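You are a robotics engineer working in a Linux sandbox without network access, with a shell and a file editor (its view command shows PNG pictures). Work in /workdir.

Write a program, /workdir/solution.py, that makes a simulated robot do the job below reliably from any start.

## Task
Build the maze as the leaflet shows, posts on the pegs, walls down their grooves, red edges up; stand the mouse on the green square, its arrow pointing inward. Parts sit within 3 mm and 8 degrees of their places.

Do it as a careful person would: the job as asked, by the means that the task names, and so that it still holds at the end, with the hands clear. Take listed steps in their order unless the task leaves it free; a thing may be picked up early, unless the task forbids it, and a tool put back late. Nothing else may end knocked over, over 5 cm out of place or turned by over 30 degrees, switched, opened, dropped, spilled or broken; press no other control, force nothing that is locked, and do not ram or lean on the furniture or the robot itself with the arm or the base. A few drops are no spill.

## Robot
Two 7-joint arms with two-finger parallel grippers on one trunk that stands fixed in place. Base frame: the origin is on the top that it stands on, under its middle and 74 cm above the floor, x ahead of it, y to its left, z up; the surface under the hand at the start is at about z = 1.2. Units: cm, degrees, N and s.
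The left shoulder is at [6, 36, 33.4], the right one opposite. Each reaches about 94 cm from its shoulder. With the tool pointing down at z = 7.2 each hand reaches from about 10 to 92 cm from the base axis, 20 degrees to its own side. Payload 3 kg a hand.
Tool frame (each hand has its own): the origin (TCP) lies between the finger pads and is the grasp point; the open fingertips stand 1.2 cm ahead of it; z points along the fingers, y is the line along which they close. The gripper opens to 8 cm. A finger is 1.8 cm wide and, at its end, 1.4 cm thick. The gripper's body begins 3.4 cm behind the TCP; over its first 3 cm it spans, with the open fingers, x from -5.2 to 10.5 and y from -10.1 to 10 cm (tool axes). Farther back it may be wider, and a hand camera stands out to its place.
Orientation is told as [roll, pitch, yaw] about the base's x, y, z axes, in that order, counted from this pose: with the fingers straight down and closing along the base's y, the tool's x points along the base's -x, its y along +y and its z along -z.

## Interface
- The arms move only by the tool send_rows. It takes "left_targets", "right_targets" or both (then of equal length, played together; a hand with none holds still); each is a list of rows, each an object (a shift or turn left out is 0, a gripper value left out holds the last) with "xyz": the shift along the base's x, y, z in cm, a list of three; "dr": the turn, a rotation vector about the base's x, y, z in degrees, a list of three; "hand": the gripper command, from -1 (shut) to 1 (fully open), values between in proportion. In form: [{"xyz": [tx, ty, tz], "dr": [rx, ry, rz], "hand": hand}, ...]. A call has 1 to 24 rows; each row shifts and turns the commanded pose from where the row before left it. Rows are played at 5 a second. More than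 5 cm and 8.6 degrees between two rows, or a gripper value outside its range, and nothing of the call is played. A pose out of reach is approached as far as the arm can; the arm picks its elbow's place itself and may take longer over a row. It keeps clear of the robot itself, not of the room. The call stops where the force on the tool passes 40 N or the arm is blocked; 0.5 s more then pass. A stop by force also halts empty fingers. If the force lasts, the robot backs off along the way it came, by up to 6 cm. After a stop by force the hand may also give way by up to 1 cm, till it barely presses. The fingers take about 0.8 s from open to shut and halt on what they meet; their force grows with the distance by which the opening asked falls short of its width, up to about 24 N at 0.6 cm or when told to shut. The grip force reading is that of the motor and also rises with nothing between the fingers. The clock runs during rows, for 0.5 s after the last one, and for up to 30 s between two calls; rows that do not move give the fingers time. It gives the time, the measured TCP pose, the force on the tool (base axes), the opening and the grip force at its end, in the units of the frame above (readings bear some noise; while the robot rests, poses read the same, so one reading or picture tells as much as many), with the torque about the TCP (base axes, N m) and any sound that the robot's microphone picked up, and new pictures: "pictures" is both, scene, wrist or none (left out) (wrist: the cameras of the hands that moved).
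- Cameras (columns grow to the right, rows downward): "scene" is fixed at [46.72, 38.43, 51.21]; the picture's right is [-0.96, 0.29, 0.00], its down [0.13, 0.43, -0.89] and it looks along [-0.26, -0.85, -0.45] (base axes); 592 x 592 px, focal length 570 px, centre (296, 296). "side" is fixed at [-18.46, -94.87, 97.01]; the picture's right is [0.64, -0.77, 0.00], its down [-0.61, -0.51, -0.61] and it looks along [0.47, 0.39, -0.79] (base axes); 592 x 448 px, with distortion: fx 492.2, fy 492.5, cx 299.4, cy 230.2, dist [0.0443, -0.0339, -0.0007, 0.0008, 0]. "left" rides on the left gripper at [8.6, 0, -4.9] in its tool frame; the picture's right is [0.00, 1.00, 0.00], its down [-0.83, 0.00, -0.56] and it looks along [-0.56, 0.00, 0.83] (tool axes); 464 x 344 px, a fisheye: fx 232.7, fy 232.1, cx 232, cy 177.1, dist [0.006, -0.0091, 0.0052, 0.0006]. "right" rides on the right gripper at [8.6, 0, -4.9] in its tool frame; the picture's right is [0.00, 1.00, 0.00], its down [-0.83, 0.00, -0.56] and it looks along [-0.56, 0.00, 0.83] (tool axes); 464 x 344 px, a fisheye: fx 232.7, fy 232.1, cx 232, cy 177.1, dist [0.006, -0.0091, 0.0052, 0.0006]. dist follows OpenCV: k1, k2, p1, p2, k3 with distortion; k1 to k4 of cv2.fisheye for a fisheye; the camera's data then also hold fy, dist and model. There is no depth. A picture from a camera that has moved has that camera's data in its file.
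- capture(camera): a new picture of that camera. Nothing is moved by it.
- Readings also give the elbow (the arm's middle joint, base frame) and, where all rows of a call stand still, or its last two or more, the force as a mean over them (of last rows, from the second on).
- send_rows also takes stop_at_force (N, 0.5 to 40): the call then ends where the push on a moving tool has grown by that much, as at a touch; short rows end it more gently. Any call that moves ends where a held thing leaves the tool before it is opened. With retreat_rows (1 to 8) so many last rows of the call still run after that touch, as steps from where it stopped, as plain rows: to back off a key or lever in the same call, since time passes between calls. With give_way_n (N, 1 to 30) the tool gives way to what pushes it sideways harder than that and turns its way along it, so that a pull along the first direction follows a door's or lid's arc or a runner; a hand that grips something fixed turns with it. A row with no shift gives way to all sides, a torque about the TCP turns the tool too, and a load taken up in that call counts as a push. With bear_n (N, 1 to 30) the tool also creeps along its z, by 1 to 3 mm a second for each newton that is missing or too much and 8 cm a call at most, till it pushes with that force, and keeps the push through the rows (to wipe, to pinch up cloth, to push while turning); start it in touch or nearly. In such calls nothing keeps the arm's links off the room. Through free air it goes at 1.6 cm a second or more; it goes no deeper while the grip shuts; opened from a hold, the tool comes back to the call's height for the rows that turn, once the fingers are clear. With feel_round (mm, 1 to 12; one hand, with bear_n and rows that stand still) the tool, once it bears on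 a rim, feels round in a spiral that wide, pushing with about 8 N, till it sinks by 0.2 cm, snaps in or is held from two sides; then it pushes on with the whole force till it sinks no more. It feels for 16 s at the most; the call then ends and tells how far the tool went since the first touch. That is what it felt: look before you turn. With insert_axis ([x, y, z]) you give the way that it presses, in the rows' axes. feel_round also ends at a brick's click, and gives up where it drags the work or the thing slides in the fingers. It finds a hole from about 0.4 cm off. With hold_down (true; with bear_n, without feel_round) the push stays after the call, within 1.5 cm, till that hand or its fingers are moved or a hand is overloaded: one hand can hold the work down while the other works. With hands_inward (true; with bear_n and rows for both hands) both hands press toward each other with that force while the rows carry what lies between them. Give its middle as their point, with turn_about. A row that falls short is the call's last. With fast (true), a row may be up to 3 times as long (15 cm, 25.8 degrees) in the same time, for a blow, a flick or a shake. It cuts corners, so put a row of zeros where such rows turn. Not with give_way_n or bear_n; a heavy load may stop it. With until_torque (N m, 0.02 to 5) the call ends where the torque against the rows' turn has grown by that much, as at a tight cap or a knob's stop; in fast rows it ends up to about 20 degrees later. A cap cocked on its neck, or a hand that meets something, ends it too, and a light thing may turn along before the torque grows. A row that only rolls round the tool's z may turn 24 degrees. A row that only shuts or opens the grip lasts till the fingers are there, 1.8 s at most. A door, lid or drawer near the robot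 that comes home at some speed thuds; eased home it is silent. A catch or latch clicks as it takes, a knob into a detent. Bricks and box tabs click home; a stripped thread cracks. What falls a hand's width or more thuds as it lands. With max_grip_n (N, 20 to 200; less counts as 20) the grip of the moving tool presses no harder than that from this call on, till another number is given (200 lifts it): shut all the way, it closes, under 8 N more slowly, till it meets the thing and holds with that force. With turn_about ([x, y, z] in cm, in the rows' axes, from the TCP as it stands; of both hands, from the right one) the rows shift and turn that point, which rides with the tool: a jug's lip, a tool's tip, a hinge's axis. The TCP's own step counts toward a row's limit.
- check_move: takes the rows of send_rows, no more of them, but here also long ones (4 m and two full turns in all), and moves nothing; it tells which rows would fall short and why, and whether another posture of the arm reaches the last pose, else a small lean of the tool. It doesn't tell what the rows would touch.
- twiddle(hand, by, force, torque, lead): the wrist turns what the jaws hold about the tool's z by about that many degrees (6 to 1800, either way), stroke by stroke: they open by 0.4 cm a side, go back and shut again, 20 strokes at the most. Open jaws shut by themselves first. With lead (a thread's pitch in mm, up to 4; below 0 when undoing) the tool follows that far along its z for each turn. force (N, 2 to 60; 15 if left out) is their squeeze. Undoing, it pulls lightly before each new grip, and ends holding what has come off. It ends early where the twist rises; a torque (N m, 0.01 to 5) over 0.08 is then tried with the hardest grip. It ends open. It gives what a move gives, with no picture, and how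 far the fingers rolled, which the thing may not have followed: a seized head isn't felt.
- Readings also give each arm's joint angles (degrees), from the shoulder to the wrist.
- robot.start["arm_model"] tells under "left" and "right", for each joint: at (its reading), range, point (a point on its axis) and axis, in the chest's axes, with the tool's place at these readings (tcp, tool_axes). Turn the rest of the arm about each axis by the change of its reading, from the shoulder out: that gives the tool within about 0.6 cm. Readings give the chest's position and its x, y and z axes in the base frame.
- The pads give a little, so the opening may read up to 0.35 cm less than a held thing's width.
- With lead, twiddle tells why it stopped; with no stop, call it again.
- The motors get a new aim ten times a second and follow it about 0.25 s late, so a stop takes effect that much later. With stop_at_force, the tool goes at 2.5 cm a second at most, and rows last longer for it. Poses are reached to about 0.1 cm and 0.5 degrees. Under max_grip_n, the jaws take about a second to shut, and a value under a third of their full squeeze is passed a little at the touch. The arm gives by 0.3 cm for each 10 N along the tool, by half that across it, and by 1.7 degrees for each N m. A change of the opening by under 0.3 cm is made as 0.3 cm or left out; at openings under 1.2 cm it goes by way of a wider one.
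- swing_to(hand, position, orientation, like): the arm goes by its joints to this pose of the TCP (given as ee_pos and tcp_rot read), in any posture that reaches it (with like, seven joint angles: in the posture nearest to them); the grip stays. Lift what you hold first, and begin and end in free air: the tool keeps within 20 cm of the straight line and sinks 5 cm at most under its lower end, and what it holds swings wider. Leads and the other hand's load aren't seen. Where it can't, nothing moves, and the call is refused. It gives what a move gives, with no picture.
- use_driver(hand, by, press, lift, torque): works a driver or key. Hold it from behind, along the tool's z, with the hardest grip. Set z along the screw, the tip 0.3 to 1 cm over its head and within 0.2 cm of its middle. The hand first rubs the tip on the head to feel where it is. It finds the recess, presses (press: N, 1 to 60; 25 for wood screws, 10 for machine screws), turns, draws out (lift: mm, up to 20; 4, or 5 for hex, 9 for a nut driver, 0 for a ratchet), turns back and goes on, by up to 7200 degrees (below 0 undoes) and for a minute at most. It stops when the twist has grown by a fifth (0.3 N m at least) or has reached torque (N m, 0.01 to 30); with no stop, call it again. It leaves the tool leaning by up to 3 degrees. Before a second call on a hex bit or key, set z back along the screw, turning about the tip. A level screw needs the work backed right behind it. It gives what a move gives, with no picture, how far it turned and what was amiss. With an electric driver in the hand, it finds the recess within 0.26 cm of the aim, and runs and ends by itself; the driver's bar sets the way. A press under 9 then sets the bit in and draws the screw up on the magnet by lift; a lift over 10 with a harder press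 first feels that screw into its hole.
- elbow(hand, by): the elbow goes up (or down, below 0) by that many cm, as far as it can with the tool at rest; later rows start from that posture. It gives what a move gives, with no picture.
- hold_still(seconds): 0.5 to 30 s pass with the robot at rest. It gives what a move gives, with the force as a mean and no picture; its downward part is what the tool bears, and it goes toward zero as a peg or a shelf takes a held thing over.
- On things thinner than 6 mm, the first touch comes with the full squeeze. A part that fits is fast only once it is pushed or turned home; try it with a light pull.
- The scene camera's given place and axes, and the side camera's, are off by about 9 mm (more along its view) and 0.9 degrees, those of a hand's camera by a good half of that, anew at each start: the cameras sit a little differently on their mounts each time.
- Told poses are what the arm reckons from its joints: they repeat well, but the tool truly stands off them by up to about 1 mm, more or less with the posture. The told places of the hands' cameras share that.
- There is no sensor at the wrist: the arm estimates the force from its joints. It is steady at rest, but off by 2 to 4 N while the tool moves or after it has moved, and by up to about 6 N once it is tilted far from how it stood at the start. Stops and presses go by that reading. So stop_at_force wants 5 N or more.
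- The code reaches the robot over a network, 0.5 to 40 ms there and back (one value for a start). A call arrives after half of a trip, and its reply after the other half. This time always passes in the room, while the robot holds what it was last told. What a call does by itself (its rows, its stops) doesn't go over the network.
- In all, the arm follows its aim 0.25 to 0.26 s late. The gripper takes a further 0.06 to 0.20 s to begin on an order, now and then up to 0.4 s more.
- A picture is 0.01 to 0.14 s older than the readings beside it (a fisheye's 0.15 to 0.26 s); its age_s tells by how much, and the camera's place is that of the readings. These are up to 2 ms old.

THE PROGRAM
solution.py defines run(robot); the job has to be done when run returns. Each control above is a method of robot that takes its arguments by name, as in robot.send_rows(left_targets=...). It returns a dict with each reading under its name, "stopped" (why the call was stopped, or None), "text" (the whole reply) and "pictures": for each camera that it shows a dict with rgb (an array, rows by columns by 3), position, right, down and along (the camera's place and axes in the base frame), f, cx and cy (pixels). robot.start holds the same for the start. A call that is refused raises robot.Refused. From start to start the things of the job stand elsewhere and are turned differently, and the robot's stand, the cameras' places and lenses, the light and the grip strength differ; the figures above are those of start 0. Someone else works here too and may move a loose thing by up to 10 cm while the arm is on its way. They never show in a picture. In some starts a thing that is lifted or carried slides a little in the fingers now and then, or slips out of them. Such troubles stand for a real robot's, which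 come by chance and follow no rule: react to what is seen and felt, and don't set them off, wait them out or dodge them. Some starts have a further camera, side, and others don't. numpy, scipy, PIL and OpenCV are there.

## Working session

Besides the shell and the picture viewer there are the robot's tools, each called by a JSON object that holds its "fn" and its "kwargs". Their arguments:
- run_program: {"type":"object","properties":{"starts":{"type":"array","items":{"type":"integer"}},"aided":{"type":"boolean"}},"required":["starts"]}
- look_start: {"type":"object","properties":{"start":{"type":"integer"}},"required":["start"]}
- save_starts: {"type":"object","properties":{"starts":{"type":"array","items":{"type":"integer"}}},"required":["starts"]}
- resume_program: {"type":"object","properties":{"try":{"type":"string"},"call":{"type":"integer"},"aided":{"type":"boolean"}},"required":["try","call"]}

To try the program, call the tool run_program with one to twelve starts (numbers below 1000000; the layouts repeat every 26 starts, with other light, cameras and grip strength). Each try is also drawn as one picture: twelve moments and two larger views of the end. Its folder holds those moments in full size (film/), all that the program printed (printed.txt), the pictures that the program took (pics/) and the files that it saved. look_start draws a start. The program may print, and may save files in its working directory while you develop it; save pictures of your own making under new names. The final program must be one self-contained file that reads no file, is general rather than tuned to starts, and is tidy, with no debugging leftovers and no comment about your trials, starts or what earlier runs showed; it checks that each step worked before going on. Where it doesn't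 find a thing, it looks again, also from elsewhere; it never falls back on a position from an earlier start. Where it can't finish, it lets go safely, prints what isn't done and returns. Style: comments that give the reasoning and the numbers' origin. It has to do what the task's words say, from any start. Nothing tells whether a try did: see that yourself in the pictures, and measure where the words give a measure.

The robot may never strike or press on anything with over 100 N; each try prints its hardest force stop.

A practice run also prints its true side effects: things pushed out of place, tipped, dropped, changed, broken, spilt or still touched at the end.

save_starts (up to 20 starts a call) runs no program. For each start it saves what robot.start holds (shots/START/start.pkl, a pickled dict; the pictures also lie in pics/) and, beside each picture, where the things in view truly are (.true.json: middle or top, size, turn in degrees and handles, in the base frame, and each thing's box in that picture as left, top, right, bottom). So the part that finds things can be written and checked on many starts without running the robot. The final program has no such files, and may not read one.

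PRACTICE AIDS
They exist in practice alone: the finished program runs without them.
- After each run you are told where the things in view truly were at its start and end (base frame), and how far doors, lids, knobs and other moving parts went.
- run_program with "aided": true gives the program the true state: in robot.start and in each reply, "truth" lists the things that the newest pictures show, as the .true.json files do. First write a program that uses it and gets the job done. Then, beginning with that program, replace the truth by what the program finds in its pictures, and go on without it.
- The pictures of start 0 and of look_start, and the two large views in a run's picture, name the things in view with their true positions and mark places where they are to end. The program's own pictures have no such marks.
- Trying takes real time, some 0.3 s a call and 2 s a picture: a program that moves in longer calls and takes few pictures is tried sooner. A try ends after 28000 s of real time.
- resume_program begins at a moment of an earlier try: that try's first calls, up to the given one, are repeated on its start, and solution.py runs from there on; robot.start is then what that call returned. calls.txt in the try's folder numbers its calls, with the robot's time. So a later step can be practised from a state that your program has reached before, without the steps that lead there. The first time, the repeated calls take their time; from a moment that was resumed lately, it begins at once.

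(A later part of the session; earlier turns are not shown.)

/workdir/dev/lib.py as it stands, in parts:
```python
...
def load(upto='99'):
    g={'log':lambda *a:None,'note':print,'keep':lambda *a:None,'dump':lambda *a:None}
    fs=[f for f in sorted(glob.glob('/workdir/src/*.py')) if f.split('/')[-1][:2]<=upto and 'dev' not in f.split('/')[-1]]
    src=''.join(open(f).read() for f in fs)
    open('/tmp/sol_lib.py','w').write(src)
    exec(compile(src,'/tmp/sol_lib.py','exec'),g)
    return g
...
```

View /workdir/runs/060_start1132/film.png

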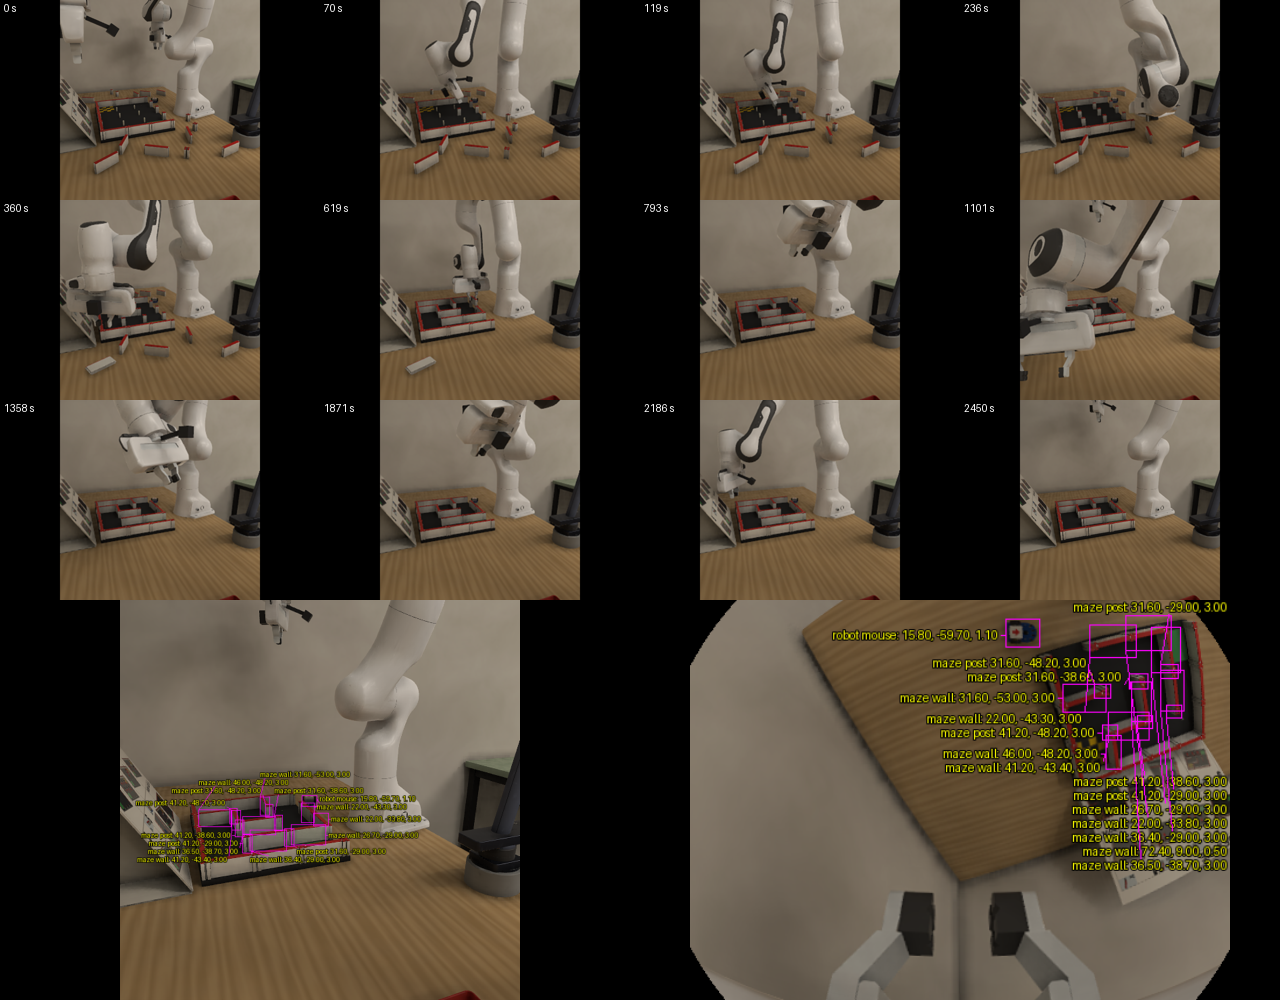

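```bash
cd /workdir && sed -n 645,770p runs/060_start1132/log.txt | cut -c1-200
```

```text
  # PLAN ('wall', (3, 0), (4, 0)) right wall [52.8 -4.3  0.5] ([3.4, 1.1, 1.8], [0.0, 0.0, 1.0], -16, 0, 0) 5.97 relay
    638.1 r rows [21.94, -45.3, 9.47] [-0.1, 11.9, -89.9] F[2.3, 2.4, 0.0] w4.65 g0.1 j[-31, 8, -19, 160, -154, -24, -164] 
    641.7 r swing(3) [53.67, -21.51, 16.06] [35.0, -2.0, -94.8] F[0.9, 1.9, -0.3] w4.65 g0.1 j[0, 7, 12, 142, -101, 12, -157] 
    642.8 r swing(1) [52.58, -14.98, 8.37] [28.3, -0.9, -99.7] F[2.0, 2.4, 0.8] w4.65 g0.1 j[2, 21, 19, 136, -94, 20, -153] 
    644.1 r swing(1) [55.24, -7.39, 11.3] [17.6, 25.8, -97.6] F[2.8, 1.8, 0.7] w4.65 g0.0 j[-6, 30, 23, 126, -93, -5, -153] 
    645.9 r swing(1) [58.97, 0.87, 12.43] [14.4, 11.1, -129.3] F[2.1, 1.4, 0.5] w4.65 g0.1 j[-3, 38, 41, 112, -62, 38, -151] 
    647.4 r swing(0) [55.93, -3.09, 8.08] [-0.1, -16.2, -157.1] F[0.7, 0.2, 0.2] w4.65 g0.1 j[-6, 48, 45, 100, -32, 64, -150] 
  # view v078 cpu 66
  # again [ 0.02 -0.    0.05  0.   -0.47 -0.  ] 0.84
    649.5 r rows [56.04, -3.05, 4.83] [0.3, -15.8, -157.7] F[1.5, 0.6, 1.1] w4.65 g0.2 j[-4, 51, 42, 100, -35, 61, -149] 
    651.5 r rows [55.91, -3.2, 1.52] [-0.2, -15.9, -157.5] F[1.7, 2.4, 0.9] w4.65 g0.0 j[-3, 55, 40, 99, -36, 58, -149] 
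    652.9 r rows [55.91, -3.2, 1.53] [-0.2, -15.9, -157.5] F[1.7, 2.5, 1.1] w3.5 g43.9 j[-3, 55, 40, 99, -36, 58, -149] 
    654.4 r rows [56.06, -3.07, 8.07] [-0.2, -15.9, -157.5] F[1.4, 2.2, -0.6] w3.5 g43.8 j[-6, 48, 44, 101, -32, 63, -150] 
    655.1 r rows [56.03, -3.06, 9.33] [-0.2, -15.9, -157.5] F[2.1, 1.2, 0.3] w3.5 g44.1 j[-6, 47, 45, 101, -32, 64, -150] 
  # PUT AWAY right wall
  # meeting cost 3.1085411745344347
    663.4 l rows [20.43, 75.33, 49.6] [0.1, 0.2, 24.8] F[0.6, -0.5, 0.6] w3.04 g0.0 j[-71, -25, 1, 120, 0, 85, -45] 
    666.4 r swing(1) [39.66, -12.56, 17.0] [58.7, -37.3, 50.0] F[1.7, 1.3, 2.3] w3.5 g43.6 j[-35, 15, 47, 143, 56, 68, -101] 
    667.4 r swing(1) [37.55, -18.19, 16.73] [63.4, -27.6, 35.8] F[0.3, 2.6, 1.2] w3.5 g44.1 j[-40, 8, 43, 151, 60, 72, -95] 
    669.4 l swing(1) [56.52, 37.79, 39.51] [15.1, -4.0, -59.3] F[-2.9, -1.1, 1.6] w3.04 g0.1 j[-26, -19, 23, 132, 5, 50, -64] 
    671.5 l swing(0) [30.28, -11.69, 30.84] [30.3, -0.9, -141.6] F[0.5, -1.8, 0.9] w3.04 g0.1 j[23, -13, 42, 145, 8, 15, -82] 
    675.7 l rows [35.72, -12.83, 23.72] [30.9, -1.0, -142.1] F[-0.4, -1.5, 2.0] w3.04 g0.2 j[15, 6, 39, 139, -37, 6, -53] 
  # view v079 cpu 73
  # held [-0.1   0.04  0.01  0.05  0.06 -0.1 ] 0.85 0.83 
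    678.7 l rows [37.58, -13.18, 21.36] [30.4, -0.9, -142.0] F[-0.5, -1.8, 2.3] w3.04 g0.1 j[20, 12, 32, 135, -48, 6, -46] 
  # view v080 cpu 73
  # held [-0.09  0.04 -0.02 -0.06 -0.03 -0.15] 0.79 0.79 
    681.9 l rows [39.38, -13.48, 18.95] [30.4, -0.9, -142.1] F[-0.1, -1.9, 1.6] w3.04 g0.1 j[24, 17, 26, 132, -56, 4, -41] 
    683.0 l rows [39.38, -13.48, 18.95] [30.4, -0.9, -142.1] F[-0.3, -1.7, 1.6] w0.92 g43.5 j[24, 17, 25, 132, -56, 4, -41] 
    684.4 r rows [37.52, -18.21, 16.71] [63.7, -27.4, 35.5] F[0.6, 2.3, 1.5] w4.19 g0.1 j[-40, 8, 43, 151, 60, 72, -95] 
    686.9 r rows [42.81, -30.97, 22.62] [63.7, -27.5, 35.5] F[1.1, 1.9, 1.5] w4.19 g0.0 j[-48, 7, 32, 138, 44, 89, -91] 
  # PUT AWAY left wall
    695.2 r swing(2) [20.34, -75.4, 49.72] [0.0, -0.1, -25.0] F[3.5, 1.1, -0.4] w4.19 g0.1 j[-67, -25, -2, 120, -1, 85, -44] 
    697.2 l SLIPPED [60.93, -2.21, 23.35] [22.6, 11.4, -149.8] F[1.3, -1.8, 0.3] w0.0 g30.5 j[-9, 26, 44, 116, -40, 24, -90] STOP stopped (left hand): the held thing left the tool; the commanded pose 
    TEXT -67.3, -25.0, -2.1, 119.9, -0.9, 85.0, -44.3] | right_elbow: [3.49, -30.71, 65.51] | chest position: [0.02, 0.01, 33.39] | chest axes: [[1.0, 0.0002, 0.0], [-0.0002, 1.0, -0.0001], [0.0, 0.00
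    698.0 l rows [60.79, -2.39, 23.33] [22.6, 11.3, -149.9] F[1.3, -1.4, 0.5] w0.0 g30.2 j[-8, 26, 44, 116, -40, 24, -90] 
  # LOSS a wall slipped out of the fingers [  61.7   -3.4   20.    52.3  -17.2 -138.9]
    699.8 l swing(0) [57.39, -2.74, 21.12] [-0.8, 34.2, 179.1] F[-0.5, -2.2, 0.6] w0.0 g30.3 j[2, 23, 38, 118, -72, 35, -87] 
  # view v081 cpu 80
  # search [62. -3. 20.] 30 missing 1 doubt 372.9
    703.2 r rows [20.35, -75.37, 49.7] [0.0, 0.0, -24.9] F[3.0, 1.0, 0.0] w2.01 g0.1 j[-67, -25, -2, 120, -1, 85, -44] 
    705.2 l swing(0) [62.38, 29.25, 43.73] [20.8, 38.8, -97.8] F[-1.7, -1.5, -0.1] w0.0 g29.7 j[-17, -10, 32, 121, -42, 55, -69] 
    707.5 l swing(3) [20.33, 75.37, 49.72] [-0.3, -0.2, 25.1] F[0.5, -1.4, 1.0] w0.0 g30.7 j[-67, -25, -2, 120, -1, 85, -44] 
    709.0 r swing(0) [39.93, -69.58, 33.88] [-0.9, 34.8, 29.1] F[2.1, -0.3, -1.2] w2.01 g0.0 j[-44, -4, 11, 123, -31, 79, -52] 
  # view v082 cpu 82
  # sight board 0.9 [ 0.006  0.009 -0.024 -0.026 -0.035  0.015]
  # adjust [ 36.477 -38.568   0.      0.      0.     -0.055] [-0.102  0.287  0.665 -0.355  0.533 -0.5    0.486 -0.024 -0.113  0.144
  0.566 -0.2  ] [ 0.1  0.2 -0.4 -0.2 -0.3  0.1]
  #   seen mouse [ 15.83 -59.7    0.  ] 71.7 0.9
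  # search [ 36. -72.   0.] 42 missing 1 doubt 274.6
    714.0 r swing(3) [34.34, -2.05, 33.88] [-0.5, 34.8, 119.5] F[1.5, 1.3, -1.9] w2.01 g0.1 j[7, -13, 52, 128, -21, 78, -55] 
  # view v083 cpu 84
  # sight board 0.93 [-0.035 -0.038 -0.034  0.108 -0.041  0.027]
  # adjust [ 36.473 -38.573   0.      0.      0.     -0.046] [-0.115  0.296  0.661 -0.343  0.544 -0.507  0.483 -0.023 -0.112  0.144
  0.566 -0.202] [-0.6 -0.8 -0.5  0.9 -0.4  0.2]
  #   seen wall [68.26  7.78 -0.  ] 82.7 0.82
  # new wall [68.3  7.8 -0. ] 83
  # search [37. -6.  0.] 42 missing 0 doubt 209.4
  # PLAN ('wall', (3, 0), (4, 0)) left wall [68.3  7.8  1.8] ([0.0, 0.0, 2.9], [0.0, 1.0, 0.0], 48, 0, -47) 5.65 relay
    736.1 l rows [20.36, 75.35, 49.69] [-0.2, -0.1, 25.0] F[0.4, -0.5, 0.8] w6.86 g0.1 j[-67, -25, -2, 120, -1, 85, -44] 
    738.8 r swing(1) [49.03, -43.24, 41.92] [-5.2, 19.3, 44.2] F[1.7, 0.0, -0.7] w2.01 g0.0 j[-33, -19, 27, 124, -10, 82, -50] 
    740.4 r swing(2) [20.29, -75.3, 49.7] [0.3, -0.2, -25.1] F[2.8, 1.5, -0.4] w2.01 g0.1 j[-67, -25, -2, 120, -1, 85, -44] 
    747.1 l swing(2) [59.43, 24.2, 40.2] [3.2, 39.5, -89.3] F[-1.2, 1.4, 0.0] w6.86 g0.1 j[-17, 6, 44, 105, -40, 89, -55] 
    748.6 l swing(2) [56.71, 13.9, 13.8] [-9.3, 37.2, -119.1] F[-0.6, 0.1, 1.6] w6.86 g0.0 j[-3, 32, 40, 114, -58, 74, -46] 
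    750.0 l swing(1) [65.22, 5.35, 9.35] [-0.1, 48.0, -144.2] F[-2.0, 2.4, -0.7] w6.86 g0.0 j[13, 42, 26, 104, -87, 60, -49] 
  # view v084 cpu 107
  # gone wall [68.3  7.8  1.8]
  # FAULT a wall is no longer where it was
    753.3 l rows [65.27, 5.25, 9.33] [0.1, 48.0, -144.0] F[-1.2, 1.0, -0.8] w1.98 g0.0 j[13, 42, 26, 104, -87, 60, -49] 
    754.6 l swing(2) [64.13, 6.21, 21.08] [-0.6, 33.9, -150.4] F[0.1, -0.8, -1.3] w1.98 g0.0 j[0, 26, 36, 111, -65, 50, -74] 
  # view v085 cpu 108
  # search [68.  8.  2.] 30 missing 1 doubt 404.9
    759.2 l swing(2) [57.23, 0.23, 27.79] [-13.8, 43.5, -165.1] F[-1.2, 1.2, -0.4] w1.98 g0.2 j[7, 19, 42, 112, -66, 66, -76] 
    760.8 l swing(5) [61.72, 33.81, 44.33] [20.7, 34.2, -81.3] F[-1.4, 0.5, 0.5] w1.98 g0.0 j[-13, -7, 25, 116, -39, 66, -61] 
    762.9 l swing(2) [20.28, 75.39, 49.64] [0.0, -0.1, 25.1] F[1.0, -0.4, 1.1] w1.98 g0.1 j[-67, -25, -2, 120, -1, 85, -44] 
    765.1 r swing(0) [39.87, -69.61, 33.81] [-0.7, 34.6, 29.1] F[1.1, 2.6, -0.3] w2.01 g0.0 j[-45, -4, 12, 123, -30, 79, -52] 
  # view v086 cpu 110
  # sight board 0.9 [ 0.008  0.015  0.013  0.014 -0.022 -0.001]
  # adjust [ 36.474 -38.571   0.      0.      0.     -0.045] [-0.114  0.297  0.662 -0.339  0.542 -0.508  0.483 -0.023 -0.112  0.144
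  0.567 -0.203] [ 0.1  0.3  0.2  0.1 -0.2 -0. ]
  #   seen mouse [ 15.87 -59.72   0.  ] 68.8 0.9
  # search [ 36. -72.   0.] 42 missing 1 doubt 305.7
    770.9 r swing(2) [34.59, -2.14, 33.87] [-0.6, 34.6, 119.3] F[1.6, 1.4, -0.6] w2.01 g0.1 j[7, -14, 52, 128, -20, 78, -55] 
  # view v087 cpu 112
  # sight board 0.9 [-0.004 -0.017 -0.049  0.11  -0.029  0.047]
  # adjust [ 36.474 -38.573   0.      0.      0.     -0.04 ] [-0.122  0.306  0.659 -0.327  0.551 -0.509  0.482 -0.022 -0.112  0.144
  0.567 -0.206] [-0.1 -0.4 -0.9  0.9 -0.3  0.4]
  #   seen wall [68.33  8.39 -0.  ] 83.5 0.85
  # new wall [68.3  8.4 -0. ] 83
  # search [36. -6.  0.] 42 missing 0 doubt 225.5
  # PLAN ('wall', (3, 0), (4, 0)) right wall [68.3  8.4  1.8] ([3.9, 0.0, 2.8], [0.0, 1.0, 0.0], 36, 0, -45) 6.0 relay
    793.0 r rows [34.48, -2.1, 33.86] [-0.6, 34.6, 119.3] F[1.8, 1.1, -0.1] w3.89 g0.0 j[7, -14, 52, 128, -20, 78, -55] 
    795.7 r swing(2) [64.29, 2.78, 9.27] [0.1, 36.0, -141.9] F[2.1, 1.6, 2.3] w3.89 g0.0 j[21, 43, 4, 104, -72, -6, -122] 
  # view v088 cpu 131
  # gone wall [68.3  8.4  1.8]
  # FAULT a wall is no longer where it was
    798.2 r swing(1) [64.86, 6.36, 21.83] [-0.6, 34.6, -151.0] F[1.2, 0.6, 1.1] w3.89 g0.1 j[11, 31, 24, 107, -51, 14, -135] 
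  # view v089 cpu 131
  #   seen wall [70.23  9.12 -0.  ] 83.1 0.38
  # search [68.  8.  2.] 30 missing 1 doubt 407.8
    802.6 r swing(2) [63.26, -13.7, 40.96] [4.4, 44.7, 179.6] F[1.6, 1.7, 0.2] w3.89 g0.1 j[4, -6, 18, 126, -46, 26, -119] 
    804.5 r swing(1) [36.4, -67.61, 33.8] [-0.9, 34.5, 88.8] F[2.7, 1.2, -0.3] w3.89 g0.1 j[-34, -28, -6, 153, -46, 41, -97] 
  # view v090 cpu 133
  # sight board 0.87 [ 0.028  0.015  0.01  -0.018  0.001 -0.012]
  # adjust [ 3.6475e+01 -3.8572e+01  0.0000e+00  0.0000e+00  0.0000e+00 -3.6000e-02] [-0.12   0.306  0.66  -0.326  0.551 -0.513  0.482 -0.023 -0.112  0.144
  0.568 -0.21 ] [ 0.5  0.3  0.2 -0.2  0.  -0.1]
  #   seen mouse [ 15.87 -59.7    0.  ] 69.3 0.87
  # search [ 36. -72.   0.] 42 missing 1 doubt 309.9
    810.1 r swing(0) [32.5, -5.57, 33.81] [-0.7, 34.6, 179.1] F[1.0, 1.1, -0.4] w3.89 g0.0 j[34, -38, 22, 159, -24, 38, -108] 
  # view v091 cpu 135
  # sight board 0.88 [-0.045 -0.034 -0.04   0.069  0.063 -0.007]
  # adjust [ 3.6472e+01 -3.8575e+01  0.0000e+00  0.0000e+00  0.0000e+00 -3.1000e-02] [-0.128  0.304  0.657 -0.322  0.56  -0.519  0.479 -0.022 -0.112  0.144
  0.568 -0.21 ] [-0.8 -0.7 -0.8  0.6  0.6 -0.1]
  #   seen wall [68.29  8.32 -0.  ] 82.4 0.85
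  # new wall [68.3  8.3 -0. ] 82
  # search [36. -6.  0.] 42 missing 0 doubt 229.9
  # PLAN ('wall', (3, 0), (4, 0)) left wall [68.3  8.3  1.8] ([3.9, 0.0, 2.8], [0.0, 1.0, 0.0], 36, 0, -45) 6.88 relay
    832.8 l rows [20.35, 75.38, 49.67] [0.0, -0.1, 25.1] F[-1.4, -1.5, 0.2] w3.99 g0.0 j[-67, -25, -2, 120, -1, 85, -44] 
    835.0 r swing(0) [47.58, -44.2, 41.93] [-12.6, 14.0, 72.0] F[1.8, 1.7, -0.2] w3.89 g0.0 j[-18, -31, 11, 139, -11, 61, -77] 
    837.2 r swing(3) [20.32, -75.4, 49.66] [0.0, 0.0, -25.2] F[2.8, 0.6, 0.7] w3.89 g0.0 j[-67, -25, -2, 120, -1, 85, -44] 
    843.0 l swing(0) [54.78, 42.36, 47.07] [19.4, 18.7, -49.0] F[-1.0, 1.7, 0.7] w3.99 g0.0 j[-17, -16, 17, 118, -23, 75, -47] 
    845.0 l swing(6) [63.06, 15.5, 49.24] [23.6, 8.1, -75.0] F[-1.0, 0.3, -0.9] w3.99 g0.0 j[-4, -1, 29, 101, -22, 68, -45] 
    846.7 l swing(0) [46.56, -3.06, 16.53] [7.8, 26.0, -141.7] F[0.6, -0.5, 0.0] w3.99 g0.0 j[2, 22, 48, 126, -63, 47, -49] 
    848.9 l swing(0) [64.1, 2.83, 9.38] [0.1, 36.2, -143.0] F[-3.0, -1.0, -0.7] w3.99 g0.0 j[15, 41, 23, 102, -72, 52, -58] 
  # view v092 cpu 159
  # gone wall [68.3  8.3  1.8]
```

```bash
cd /workdir && cat src/50_room.py; cat src/05_dev.py
```

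```text
# ---------------------------------------------------------------------------
# What is in the way, and ways round it
# ---------------------------------------------------------------------------

# The robot's camera mast (foot, plate and leaning pole) and the back of an arm's base.
MAST = [(np.eye(4), (-3.5, -3.5, 0), (3.5, 3.5, 8.5)), (np.eye(4), (-12, -2.9, 8.5), (7.2, 2.9, 10.5)),
        (shift(z=9) @ turn('y', -10), (-2.5, -2.5, 0), (2.5, 2.5, 90))]
BASE_BACK = (-15.5, -9.5, 0), (-4, 9.5, 7)
# Upright columns as the robot reckons them (felt out with check_move): radius, bottom, top.
MAST_FOOT, BASE_FOOT, BASE_NECK = (4.3, 0, 3.5), (7.15, 4.5, 14.2), (6.0, 0, 33.4)
FOOT_ASIDE = (0.4, 0.65)  # a base's foot lies this far ahead of its axis and toward the mast
FOOT_GUARD = 9.4          # how far the base bulges out over its foot, from about a wall's height up (felt with a wall)
# The board is screwed to a bench that stands in a corner of the room.
BOARD_AHEAD = 36.0                   # of the robot, give or take 2 cm
BENCH_BACK, BENCH_END = 38.0, -60.0  # from the board's middle
# Further along it stand a scrap tray, another kit and that kit's leaflet.
NEIGHBOURS = [((-14, 57, 0), (4, 80, 5)), ((-14, 80, 0), (4, 150, 14)), ((5, 66, 0), (BENCH_BACK, 150, 27))]
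# The leaflet leans back by 30 degrees; its frame lies in the middle of its lower edge.
LEAFLET_LEAN, LEAFLET_HALF, LEAFLET_LENGTH = 30.0, 21.5, 30.0
LEAFLET_FOOT = 18.0  # behind the board's middle, give or take a few cm


class Loose:
    """A part that is not built in yet, and from how far it was seen."""

    def __init__(self, kind, frame, seen_from=np.inf):
        self.kind, self.frame, self.seen_from = kind, frame, seen_from
        self.presses = 0  # how often it was pressed toward a seat
        self.escapes = 0  # how often a hand came for it in vain

    @property
    def upright(self):
        return self.frame[2, 2] > 0.998

    @property
    def standing(self):
        """Upright on the table or on the board's floor."""
        return self.upright and min(abs(self.frame[2, 3]), abs(self.frame[2, 3] - FLOOR)) < 0.05

    @property
    def middle(self):
        return middle_of(self.kind, self.frame)


class Room:
    """What is known to be where."""

    def __init__(self, arms):
        self.arms = arms
        self.feet = np.array([arm.shoulder[:2] + FOOT_ASIDE * np.sign(arm.shoulder[:2] * (1, -1)) for arm in arms])
        self.board = None
        self.leaflet = None
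        self.built = []    # slots
        self.loose = []
        self.mishaps = []  # (arm, the tool's pose at which something went wrong)
        self.nooks = []    # places where a part could not be taken

    def things(self, without=()):
        """The board and all parts as boxes, but for the given slots and loose parts."""
        if self.board is None:
            return []
        half_x, half_y = 1.5 * PITCH + 1, 2 * PITCH + 1
        boxes = [(self.board, (-half_x, -half_y, 0), (half_x, half_y, FLOOR))]
        boxes += [box_of(slot[0], self.board @ seat(slot)) for slot in RIM + self.built if slot not in without]
        boxes += [(self.board @ seat(slot), (-PEG[0], -PEG[0], 0), (PEG[0], PEG[0], PEG[1])) for slot in LEAFLET[0]]
        return boxes + [box for part in self.loose if part not in without for box in solids(part.kind, part.frame)]

    def caps(self):
        """Boxes round all that is red and not a standing loose part."""
        tops = [box_of(slot[0], self.board @ seat(slot)) for slot in RIM + self.built]
        return ([(frame, (x, y, high[2] - CAP), high) for frame, (x, y, _), high in tops]
                + [box_of(part.kind, part.frame) for part in self.loose if not part.standing])

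    def easel(self):
        """The leaflet's stand as a box; as wide as it may be while its place is not known."""
        frame, half = self.leaflet, LEAFLET_HALF
        if frame is None:
            frame, half = ((shift(x=BOARD_AHEAD + LEAFLET_FOOT - 3), 200) if self.board is None else
                           (self.board @ shift(x=LEAFLET_FOOT - 1), LEAFLET_HALF + 6))
        return frame @ turn('y', LEAFLET_LEAN), (0, -half, 0), (16, half, LEAFLET_LENGTH)

    def fixtures(self):
        """The mast, the leaflet and the arms' bases as boxes; four crossed ones make a round foot."""
        boxes, (radius, _, top) = MAST + [self.easel()], BASE_FOOT
        for arm, foot in zip(self.arms, self.feet):
            boxes += [(shift(*arm.shoulder[:2]), (-6, -6, top), (6, 6, arm.shoulder[2])),
                      (shift(*arm.shoulder[:2]), *BASE_BACK)]
            boxes += [(flat(*foot, yaw), (-radius, -3, 0), (radius, 3, top)) for yaw in range(0, 180, 45)]
        return boxes

    def blockers(self, looking=None):
        """The big things that may stand between an arm's camera and the table, as boxes."""
        boxes = self.fixtures()
        for arm in self.arms:
            middles = arm.links(arm.joints)[1][0]
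            boxes += [(pose(place=middle), (-0.8 * radius,) * 3, (0.8 * radius,) * 3)
                      for middle, radius in zip(middles, Arm.LINK_RADII)]
        if looking and looking.held:
            boxes.append(box_of(looking.held.kind, looking.tool @ looking.held.frame))
        return boxes

    def off_feet(self, points):
        """How far points stay outside the guards round the arms' bases."""
        return norm(points[..., None, :2] - self.feet).min() - FOOT_GUARD

    def on_board(self, point):
        x, y, _ = apply(inv(self.board), point)
        return abs(x) < 1.5 * PITCH + 1.3 and abs(y) < 2 * PITCH + 1.3

    def on_table(self, point):
        """Whether a place is on the bench near the board, but not on the board or under the leaflet."""
        x, y, _ = apply(inv(self.board), point)
        under_leaflet = Boxes([self.easel()]).distance(np.r_[point[:2], 1]) < 0
        near = -45 < x < BENCH_BACK and BENCH_END < y < NEIGHBOURS[0][0][1]
        return near and not self.on_board(point) and not under_leaflet

    def floor(self, point):
        return FLOOR * self.on_board(point)

    def parked(self, arm):
        """A high posture, turned to the arm's own side as far as the room's wall lets it."""
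        options = np.array([[q1, -25, 0, 120, 0, 85, np.clip(q1, -45, 0)] for q1 in range(-70, 1, 10)], float)
        end = -50 if self.board is None else self.board[1, 3] + BENCH_END
        return options[np.argmax(arm.links(options)[0][:, 1, 3] > end + 15)]


class Space:
    """The free space of one arm, with the other in a given posture.

    Gaps are what is left beyond a margin. The robot stops by itself 2 cm short of its own
    body, and keeps a wrist's two balls yet farther from the other arm (felt out with check_move);
    the room's walls and the leaflet are known to about half of 1 cm."""
    OWN_MARGIN, WRIST_MARGINS, ROOM_MARGIN = 2.0, (5.5, 2.3), 1.0
    # On a straight move the arm picks its elbow's place itself, up to 3 cm off the planned one.
    # From wrist to upper arm:
    SWAY = np.array([0, 0, 1, 1.5, 2, 3, 3, 3, 3, 2])

    def __init__(self, room, arm, other_posture, without=()):
        self.room, self.arm = room, arm
        other = next(each for each in room.arms if each is not arm)
        tools, middles = other.links(other_posture)
        hand = apply(tools[0], [(0, -6, -5), (0, 6, -5), (9, 0, -6), (0, 0, -14), (0, 0, -22)])
        self.other = np.vstack([middles[0], hand]), np.r_[Arm.LINK_RADII, 7, 7, 3, 7, 5]
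        self.columns = ([(np.zeros(2), *MAST_FOOT)] + [(foot, *BASE_FOOT) for foot in room.feet]
                        + [(each.shoulder[:2], *BASE_NECK) for each in room.arms])
        self.backs = Boxes((shift(*each.shoulder[:2]), *BASE_BACK) for each in room.arms)
        self.furniture = Boxes(MAST + ([] if room.board is None else [(room.board, *box) for box in NEIGHBOURS]))
        self.easel = Boxes([room.easel()])
        self.things = Boxes(room.things(without))

    def _room_gap(self, points, sway=0, ease=0):
        x, y = (BOARD_AHEAD - 3, -np.inf) if self.room.board is None else self.room.board[:2, 3]
        walls = np.minimum(x + BENCH_BACK - points[..., 0], points[..., 1] - y - BENCH_END) - sway
        furniture = np.minimum(self.furniture.distance(points), self.easel.distance(points) + ease)
        return np.minimum(walls, furniture) - self.ROOM_MARGIN

    def _gap(self, points, radii, sway=0, ease=0):
        own = np.minimum(self.backs.distance(points),
                         (norm(points[..., None, :] - self.other[0]) - self.other[1]).min(-1))
        for middle, radius, bottom, top in self.columns:
            across = norm(points[..., :2] - middle) - radius
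            over = np.maximum(points[..., 2] - top, bottom - points[..., 2])
            own = np.minimum(own, np.where(over > 0, np.hypot(np.maximum(across, 0), over), across))
        return (np.minimum(own - self.OWN_MARGIN, self._room_gap(points, sway, ease)) - radii).min(-1)

    def hand_gaps(self, tools, shape):
        """For poses of the tool: the gaps of these balls to the big things, to the parts and to the table."""
        points = np.einsum('nij,kj->nki', tools[:, :3, :3], shape[:, :3]) + tools[:, None, :3, 3]
        heights = points[..., 2] - shape[:, 3]
        near, gaps = heights < FLOOR + HEIGHT + 4, np.full(heights.shape, np.inf)
        gaps[near] = self.things.distance(points[near])
        # The fingers go slowly and stop at a touch, so they may pass the leaflet at 0.4 cm.
        ease = (shape[:, 4] - shape[:, 3] + self.ROOM_MARGIN - 0.4) * (shape[:, 2] > -3)
        return self._gap(points, shape[:, 4], ease=ease), (gaps - shape[:, 3]).min(-1), heights.min(-1)

    def link_gaps(self, postures):
        """The gaps of the arm's links, and of its wrist and hand to its own shoulder."""
        tools, middles = self.arm.links(postures)
        radii = Arm.LINK_RADII
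        # The forearm's cap stands out 2.5 cm farther beside the wrist than the robot reckons for its own body.
        cap = middles[:, 1] + 2.5 * (middles[:, 1] - middles[:, 0]) / norm(middles[:, 1] - middles[:, 0])[:, None]
        lowest = np.minimum((middles[:, :10, 2] - radii[:10]).min(1), cap[:, 2] - radii[1])
        gap = np.min([self._gap(middles[:, :10], radii[:10], self.SWAY), self._room_gap(cap) - radii[1],
                      lowest - (FLOOR + HEIGHT + 2)], 0)
        hand = np.einsum('nij,kj->nki', tools[:, :3, :3], BULK[:, :3] * self.arm.mirror) + tools[:, None, :3, 3]
        front, front_radii = np.concatenate([middles[:, :3], hand], 1), np.r_[radii[:3], BULK[:, 3]]
        own = (norm(front[:, :, None] - middles[:, None, 10:]) - front_radii[:, None] - radii[10:]).min((1, 2))
        other = ((norm(middles[:, :2, None] - self.other[0]) - self.other[1]).min(2)
                 - radii[:2] - self.WRIST_MARGINS).min(1)
        return np.minimum(gap, np.minimum(own, other) - self.OWN_MARGIN)

    def postures(self, tool):
        """The clear postures at a pose, and how awkward each is (about 1 for each fault)."""
        postures = self.arm.postures(tool)
        # Each has a twin with joints 1 and 3 half a turn round.
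        # From the more wound-up of the two there is hardly a way back.
        postures = postures[np.abs(postures[:, [0, 2]]).sum(1) < 190]
        gap = self.link_gaps(postures)
        postures, gap = postures[gap > 0], gap[gap > 0]
        middles = self.arm.links(postures)[1]
        plane = np.cross(middles[:, 0] - self.arm.shoulder, Z)
        elbow_out = np.abs(((middles[:, 6] - self.arm.shoulder) * plane).sum(1)) / norm(plane)
        return postures, ((np.maximum(1 - self.arm.play(postures) / 15, 0) ** 2).sum(1) + elbow_out / 40
                          + np.maximum(1 - gap / 3, 0) + np.maximum(55 - postures[:, 3], 0) / 15
                          + np.maximum(30 - middles[:, 6, 2], 0) / 5
                          + np.maximum(2 - self.arm.freedom(postures) / 0.04, 0)
                          + 1.5 * (np.abs(postures[:, 4]) > 100))

    def distrust(self, tool):
        """The cost of going again to where something went wrong; twice the very same is enough."""
        cost = 0
        for arm, old in self.room.mishaps:
            distance, angle = norm(old[:3, 3] - tool[:3, 3]), angle_between(old, tool)
            if arm is self.arm and distance < 4 and angle < 40:
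                cost += 3 if distance < 1 and angle < 8 else 0.5
        return cost if cost < 6 else np.inf

    def descent(self, tools, shape, least=0.15, leeway=0.0):
        """For a line of poses from the lowest up: how awkward they are, and the postures at the highest
        from which the arm can follow them, best first. The hand keeps least off the parts and the
        table; it may use up leeway of the margin round the big things."""
        big, *others = np.min(self.hand_gaps(np.array(tools), shape), 1)
        small = min(*others, 4)
        if big < -leeway or min(others) < least or self.distrust(tools[0]) == np.inf:
            return np.inf, []
        postures, cost = self.postures(tools[0])
        for tool in tools[1:]:
            higher, higher_cost = self.postures(tool)
            change = np.abs(higher[:, None] - postures).max(-1)
            through = np.maximum(cost, higher_cost[:, None]) + change / 100
            total = np.where(change < 30, through, np.inf).min(1, initial=np.inf)
            postures, cost = higher[total < np.inf], total[total < np.inf]
        if not len(postures):
            return np.inf, []
        order = np.argsort(cost)
        order = order[cost[order] < cost.min() + 0.5]
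        return cost.min() + max(1 - big / 2, 0) + max(1 - small / 0.6, 0) + self.distrust(tools[0]), postures[order]

    def route(self, start, goal, shape, detour, freedom):
        """Postures through which the arm swings clear from start to goal, or None.

        swing_to goes straight by the joints as long as the tool keeps within 20 cm of
        its line and sinks less than 5 cm, so longer legs are cut in halves."""
        def gaps(postures):
            big, small, height = self.hand_gaps(self.arm.links(postures)[0], shape)
            big = np.minimum(big, self.link_gaps(postures))
            return np.array([big, small, height, self.arm.freedom(postures)]).min(1)

        def line(first, last):
            return np.linspace(first, last, 3 + int(np.abs(last - first).max() / 3))

        def clear(first, last):
            return (gaps(line(first, last)) > least).all()

        def legs(first, last):
            places = self.arm.links(line(first, last))[0][:, :3, 3]
            astray = norm(places - np.linspace(places[0], places[-1], len(places))).max()
            if astray < 16 and places[:, 2].min() > min(places[0, 2], places[-1, 2]) - 3:
                return [last]
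            return legs(first, (first + last) / 2) + legs((first + last) / 2, last)

        # The hand stays over parts that are not known yet, and nowhere comes closer to things than at its ends.
        least = np.minimum(gaps(np.array([start, goal])), (2, 3, HEIGHT + 2, freedom)) - (0.3, 0.3, 0.3, 0.005)
        if not detour and clear(start, goal):
            return legs(start, goal)
        # Clear paths grow from both ends, by way of random postures ever farther off the line, till two of them meet.
        dice, trees = np.random.default_rng(detour), ([[start]], [[goal]])
        for spread in np.geomspace(6, 60, 900):
            via = start + dice.random() * (goal - start) + dice.normal(0, spread, 7)
            via = np.clip(via, self.arm.range[:, 0] + 8, self.arm.range[:, 1] - 8)
            if via[3] > 35 and (gaps(via[None]) > least).all():
                # From either end itself if that is clear, else from the nearest of its paths.
                paths = [next((path + [via]
                               for path in tree[:1] + sorted(tree[1:], key=lambda path: norm(path[-1] - via))[:2]
                               if clear(path[-1], via)), None) for tree in trees]
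                if all(paths):
                    path = paths[0] + paths[1][-2::-1]
                    return sum(map(legs, path, path[1:]), [])
                for tree, path in zip(trees, paths):
                    tree += [path] if path else []
        return None
import pickle as _pickle, time as _time #DEV
_N=[0]; _T0=_time.process_time(); _F=[] #DEV
def _out(*a): #DEV
    if not _F: _F.append(open('log.txt','w')) #DEV
    print(*a, file=_F[0], flush=True) #DEV
def note(*a): _out('  #', *a) #DEV
def log(name, arm): #DEV
    r, s = arm.reading, arm.side #DEV
    _out(f"    {r['t']:.1f} {s[0]} {name} {r[s+'_ee_pos']} {r[s+'_tcp_rot']} F{r[s+'_wrist_force']} w{r[s+'_grip_width']} g{r[s+'_finger_force']} j{[round(x) for x in r[s+'_joint angles']]}", ('STOP ' + r['stopped'][:230]) if r['stopped'] else '') #DEV
    if any(w in r['text'] for w in ('thud', 'click', 'crack', 'microphone', 'sound', 'heard')): _out('    TEXT', r['text'][-300:].replace('\n', ' | '), [k for k in r if 'right' not in k and 'left' not in k]) #DEV
def keep(view, picture, arm): #DEV
    _N[0] += 1 #DEV
    _pickle.dump({'pic': picture, 'tool': view.tool, 'mount': view.mount, 'opening': view.opening, 'side': arm.side, 'held': arm.held and (arm.held.kind, arm.held.frame), 'reading': {k: v for k, v in arm.reading.items() if k != 'pictures'}}, open(f'v{_N[0]:03d}.pkl', 'wb')) #DEV
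    _out(f'  # view v{_N[0]:03d} cpu {_time.process_time()-_T0:.0f}') #DEV
def dump(name, *a): #DEV
    _pickle.dump([[{'pic': {'rgb': v.rgb, 'f': v.focal[0], 'fy': v.focal[1], 'cx': v.centre[0], 'cy': v.centre[1], 'dist': list(v.lens[-2::-1])}, 'tool': v.tool, 'mount': v.mount, 'opening': v.opening} for v in a[0]], *a[1:]], open(f'{name}{_N[0]:03d}.pkl', 'wb')) #DEV
import faulthandler as _fh, signal as _sig #DEV
_W=open('watchdog.txt','w') if __name__!='devlib' else None #DEV
_fh.dump_traceback_later(5400, exit=True, file=_W) #DEV
def _cpu(*a): raise RuntimeError('cpu watchdog') #DEV
try: _sig.signal(_sig.SIGPROF,_cpu); _sig.setitimer(_sig.ITIMER_PROF,2000) #DEV
except Exception as _e: print('no cpu watchdog',_e) #DEV
```

```bash
cd /workdir && cat > /tmp/mont.py <<'E'
import pickle, sys, numpy as np, cv2
run=sys.argv[1]; ims=[]
for n in sys.argv[2:]:
    d=pickle.load(open(f'{run}/v{int(n):03d}.pkl','rb')); im=d['pic']['rgb'].copy()
    cv2.putText(im,n,(5,20),0,0.7,(255,255,0),2); ims.append(im)
while len(ims)%3: ims.append(ims[0]*0)
cv2.imwrite('/tmp/m.png', np.vstack([np.hstack(ims[i:i+3]) for i in range(0,len(ims),3)])[...,::-1])
E
python /tmp/mont.py runs/060_start1132 81 83 84 85 88 89; ls dev
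```

```text
base.py
brief.sh
build.py
bulge.py
cam.py
col.py
dry.py
feas.py
final_041.py
final_045.py
final_046.py
final_048.py
geo.py
geo2.py
geo3.py
hard.py
ins.py
kin.py
leaf.py
leaf.txt
leafs.py
lib.py
montage.py
mouse_ba.py
nook.py
o1.py
o2.py
o3.py
o4.py
pt.py
res.py
rev.sh
show.py
src_v1
src_v2
src_v3
story.sh
sub.py
t1.py
t10.py
t11.py
t12.py
t13.py
t14.py
t15.py
t16.py
t17.py
t18.py
t19.py
t2.py
t20.py
t21.py
t22.py
t23.py
t24.py
t25.py
t26.py
t3.py
t4.py
t5.py
t6.py
t7.py
t8.py
t9.py
truth.py
x1.py
x10.py
x11.py
x12.py
x13.py
x14.py
x15.py
x16.py
x17.py
x18.py
x19.py
x2.py
x3.py
x4.py
x5.py
x6.py
x7.py
x8.py
x9.py
```

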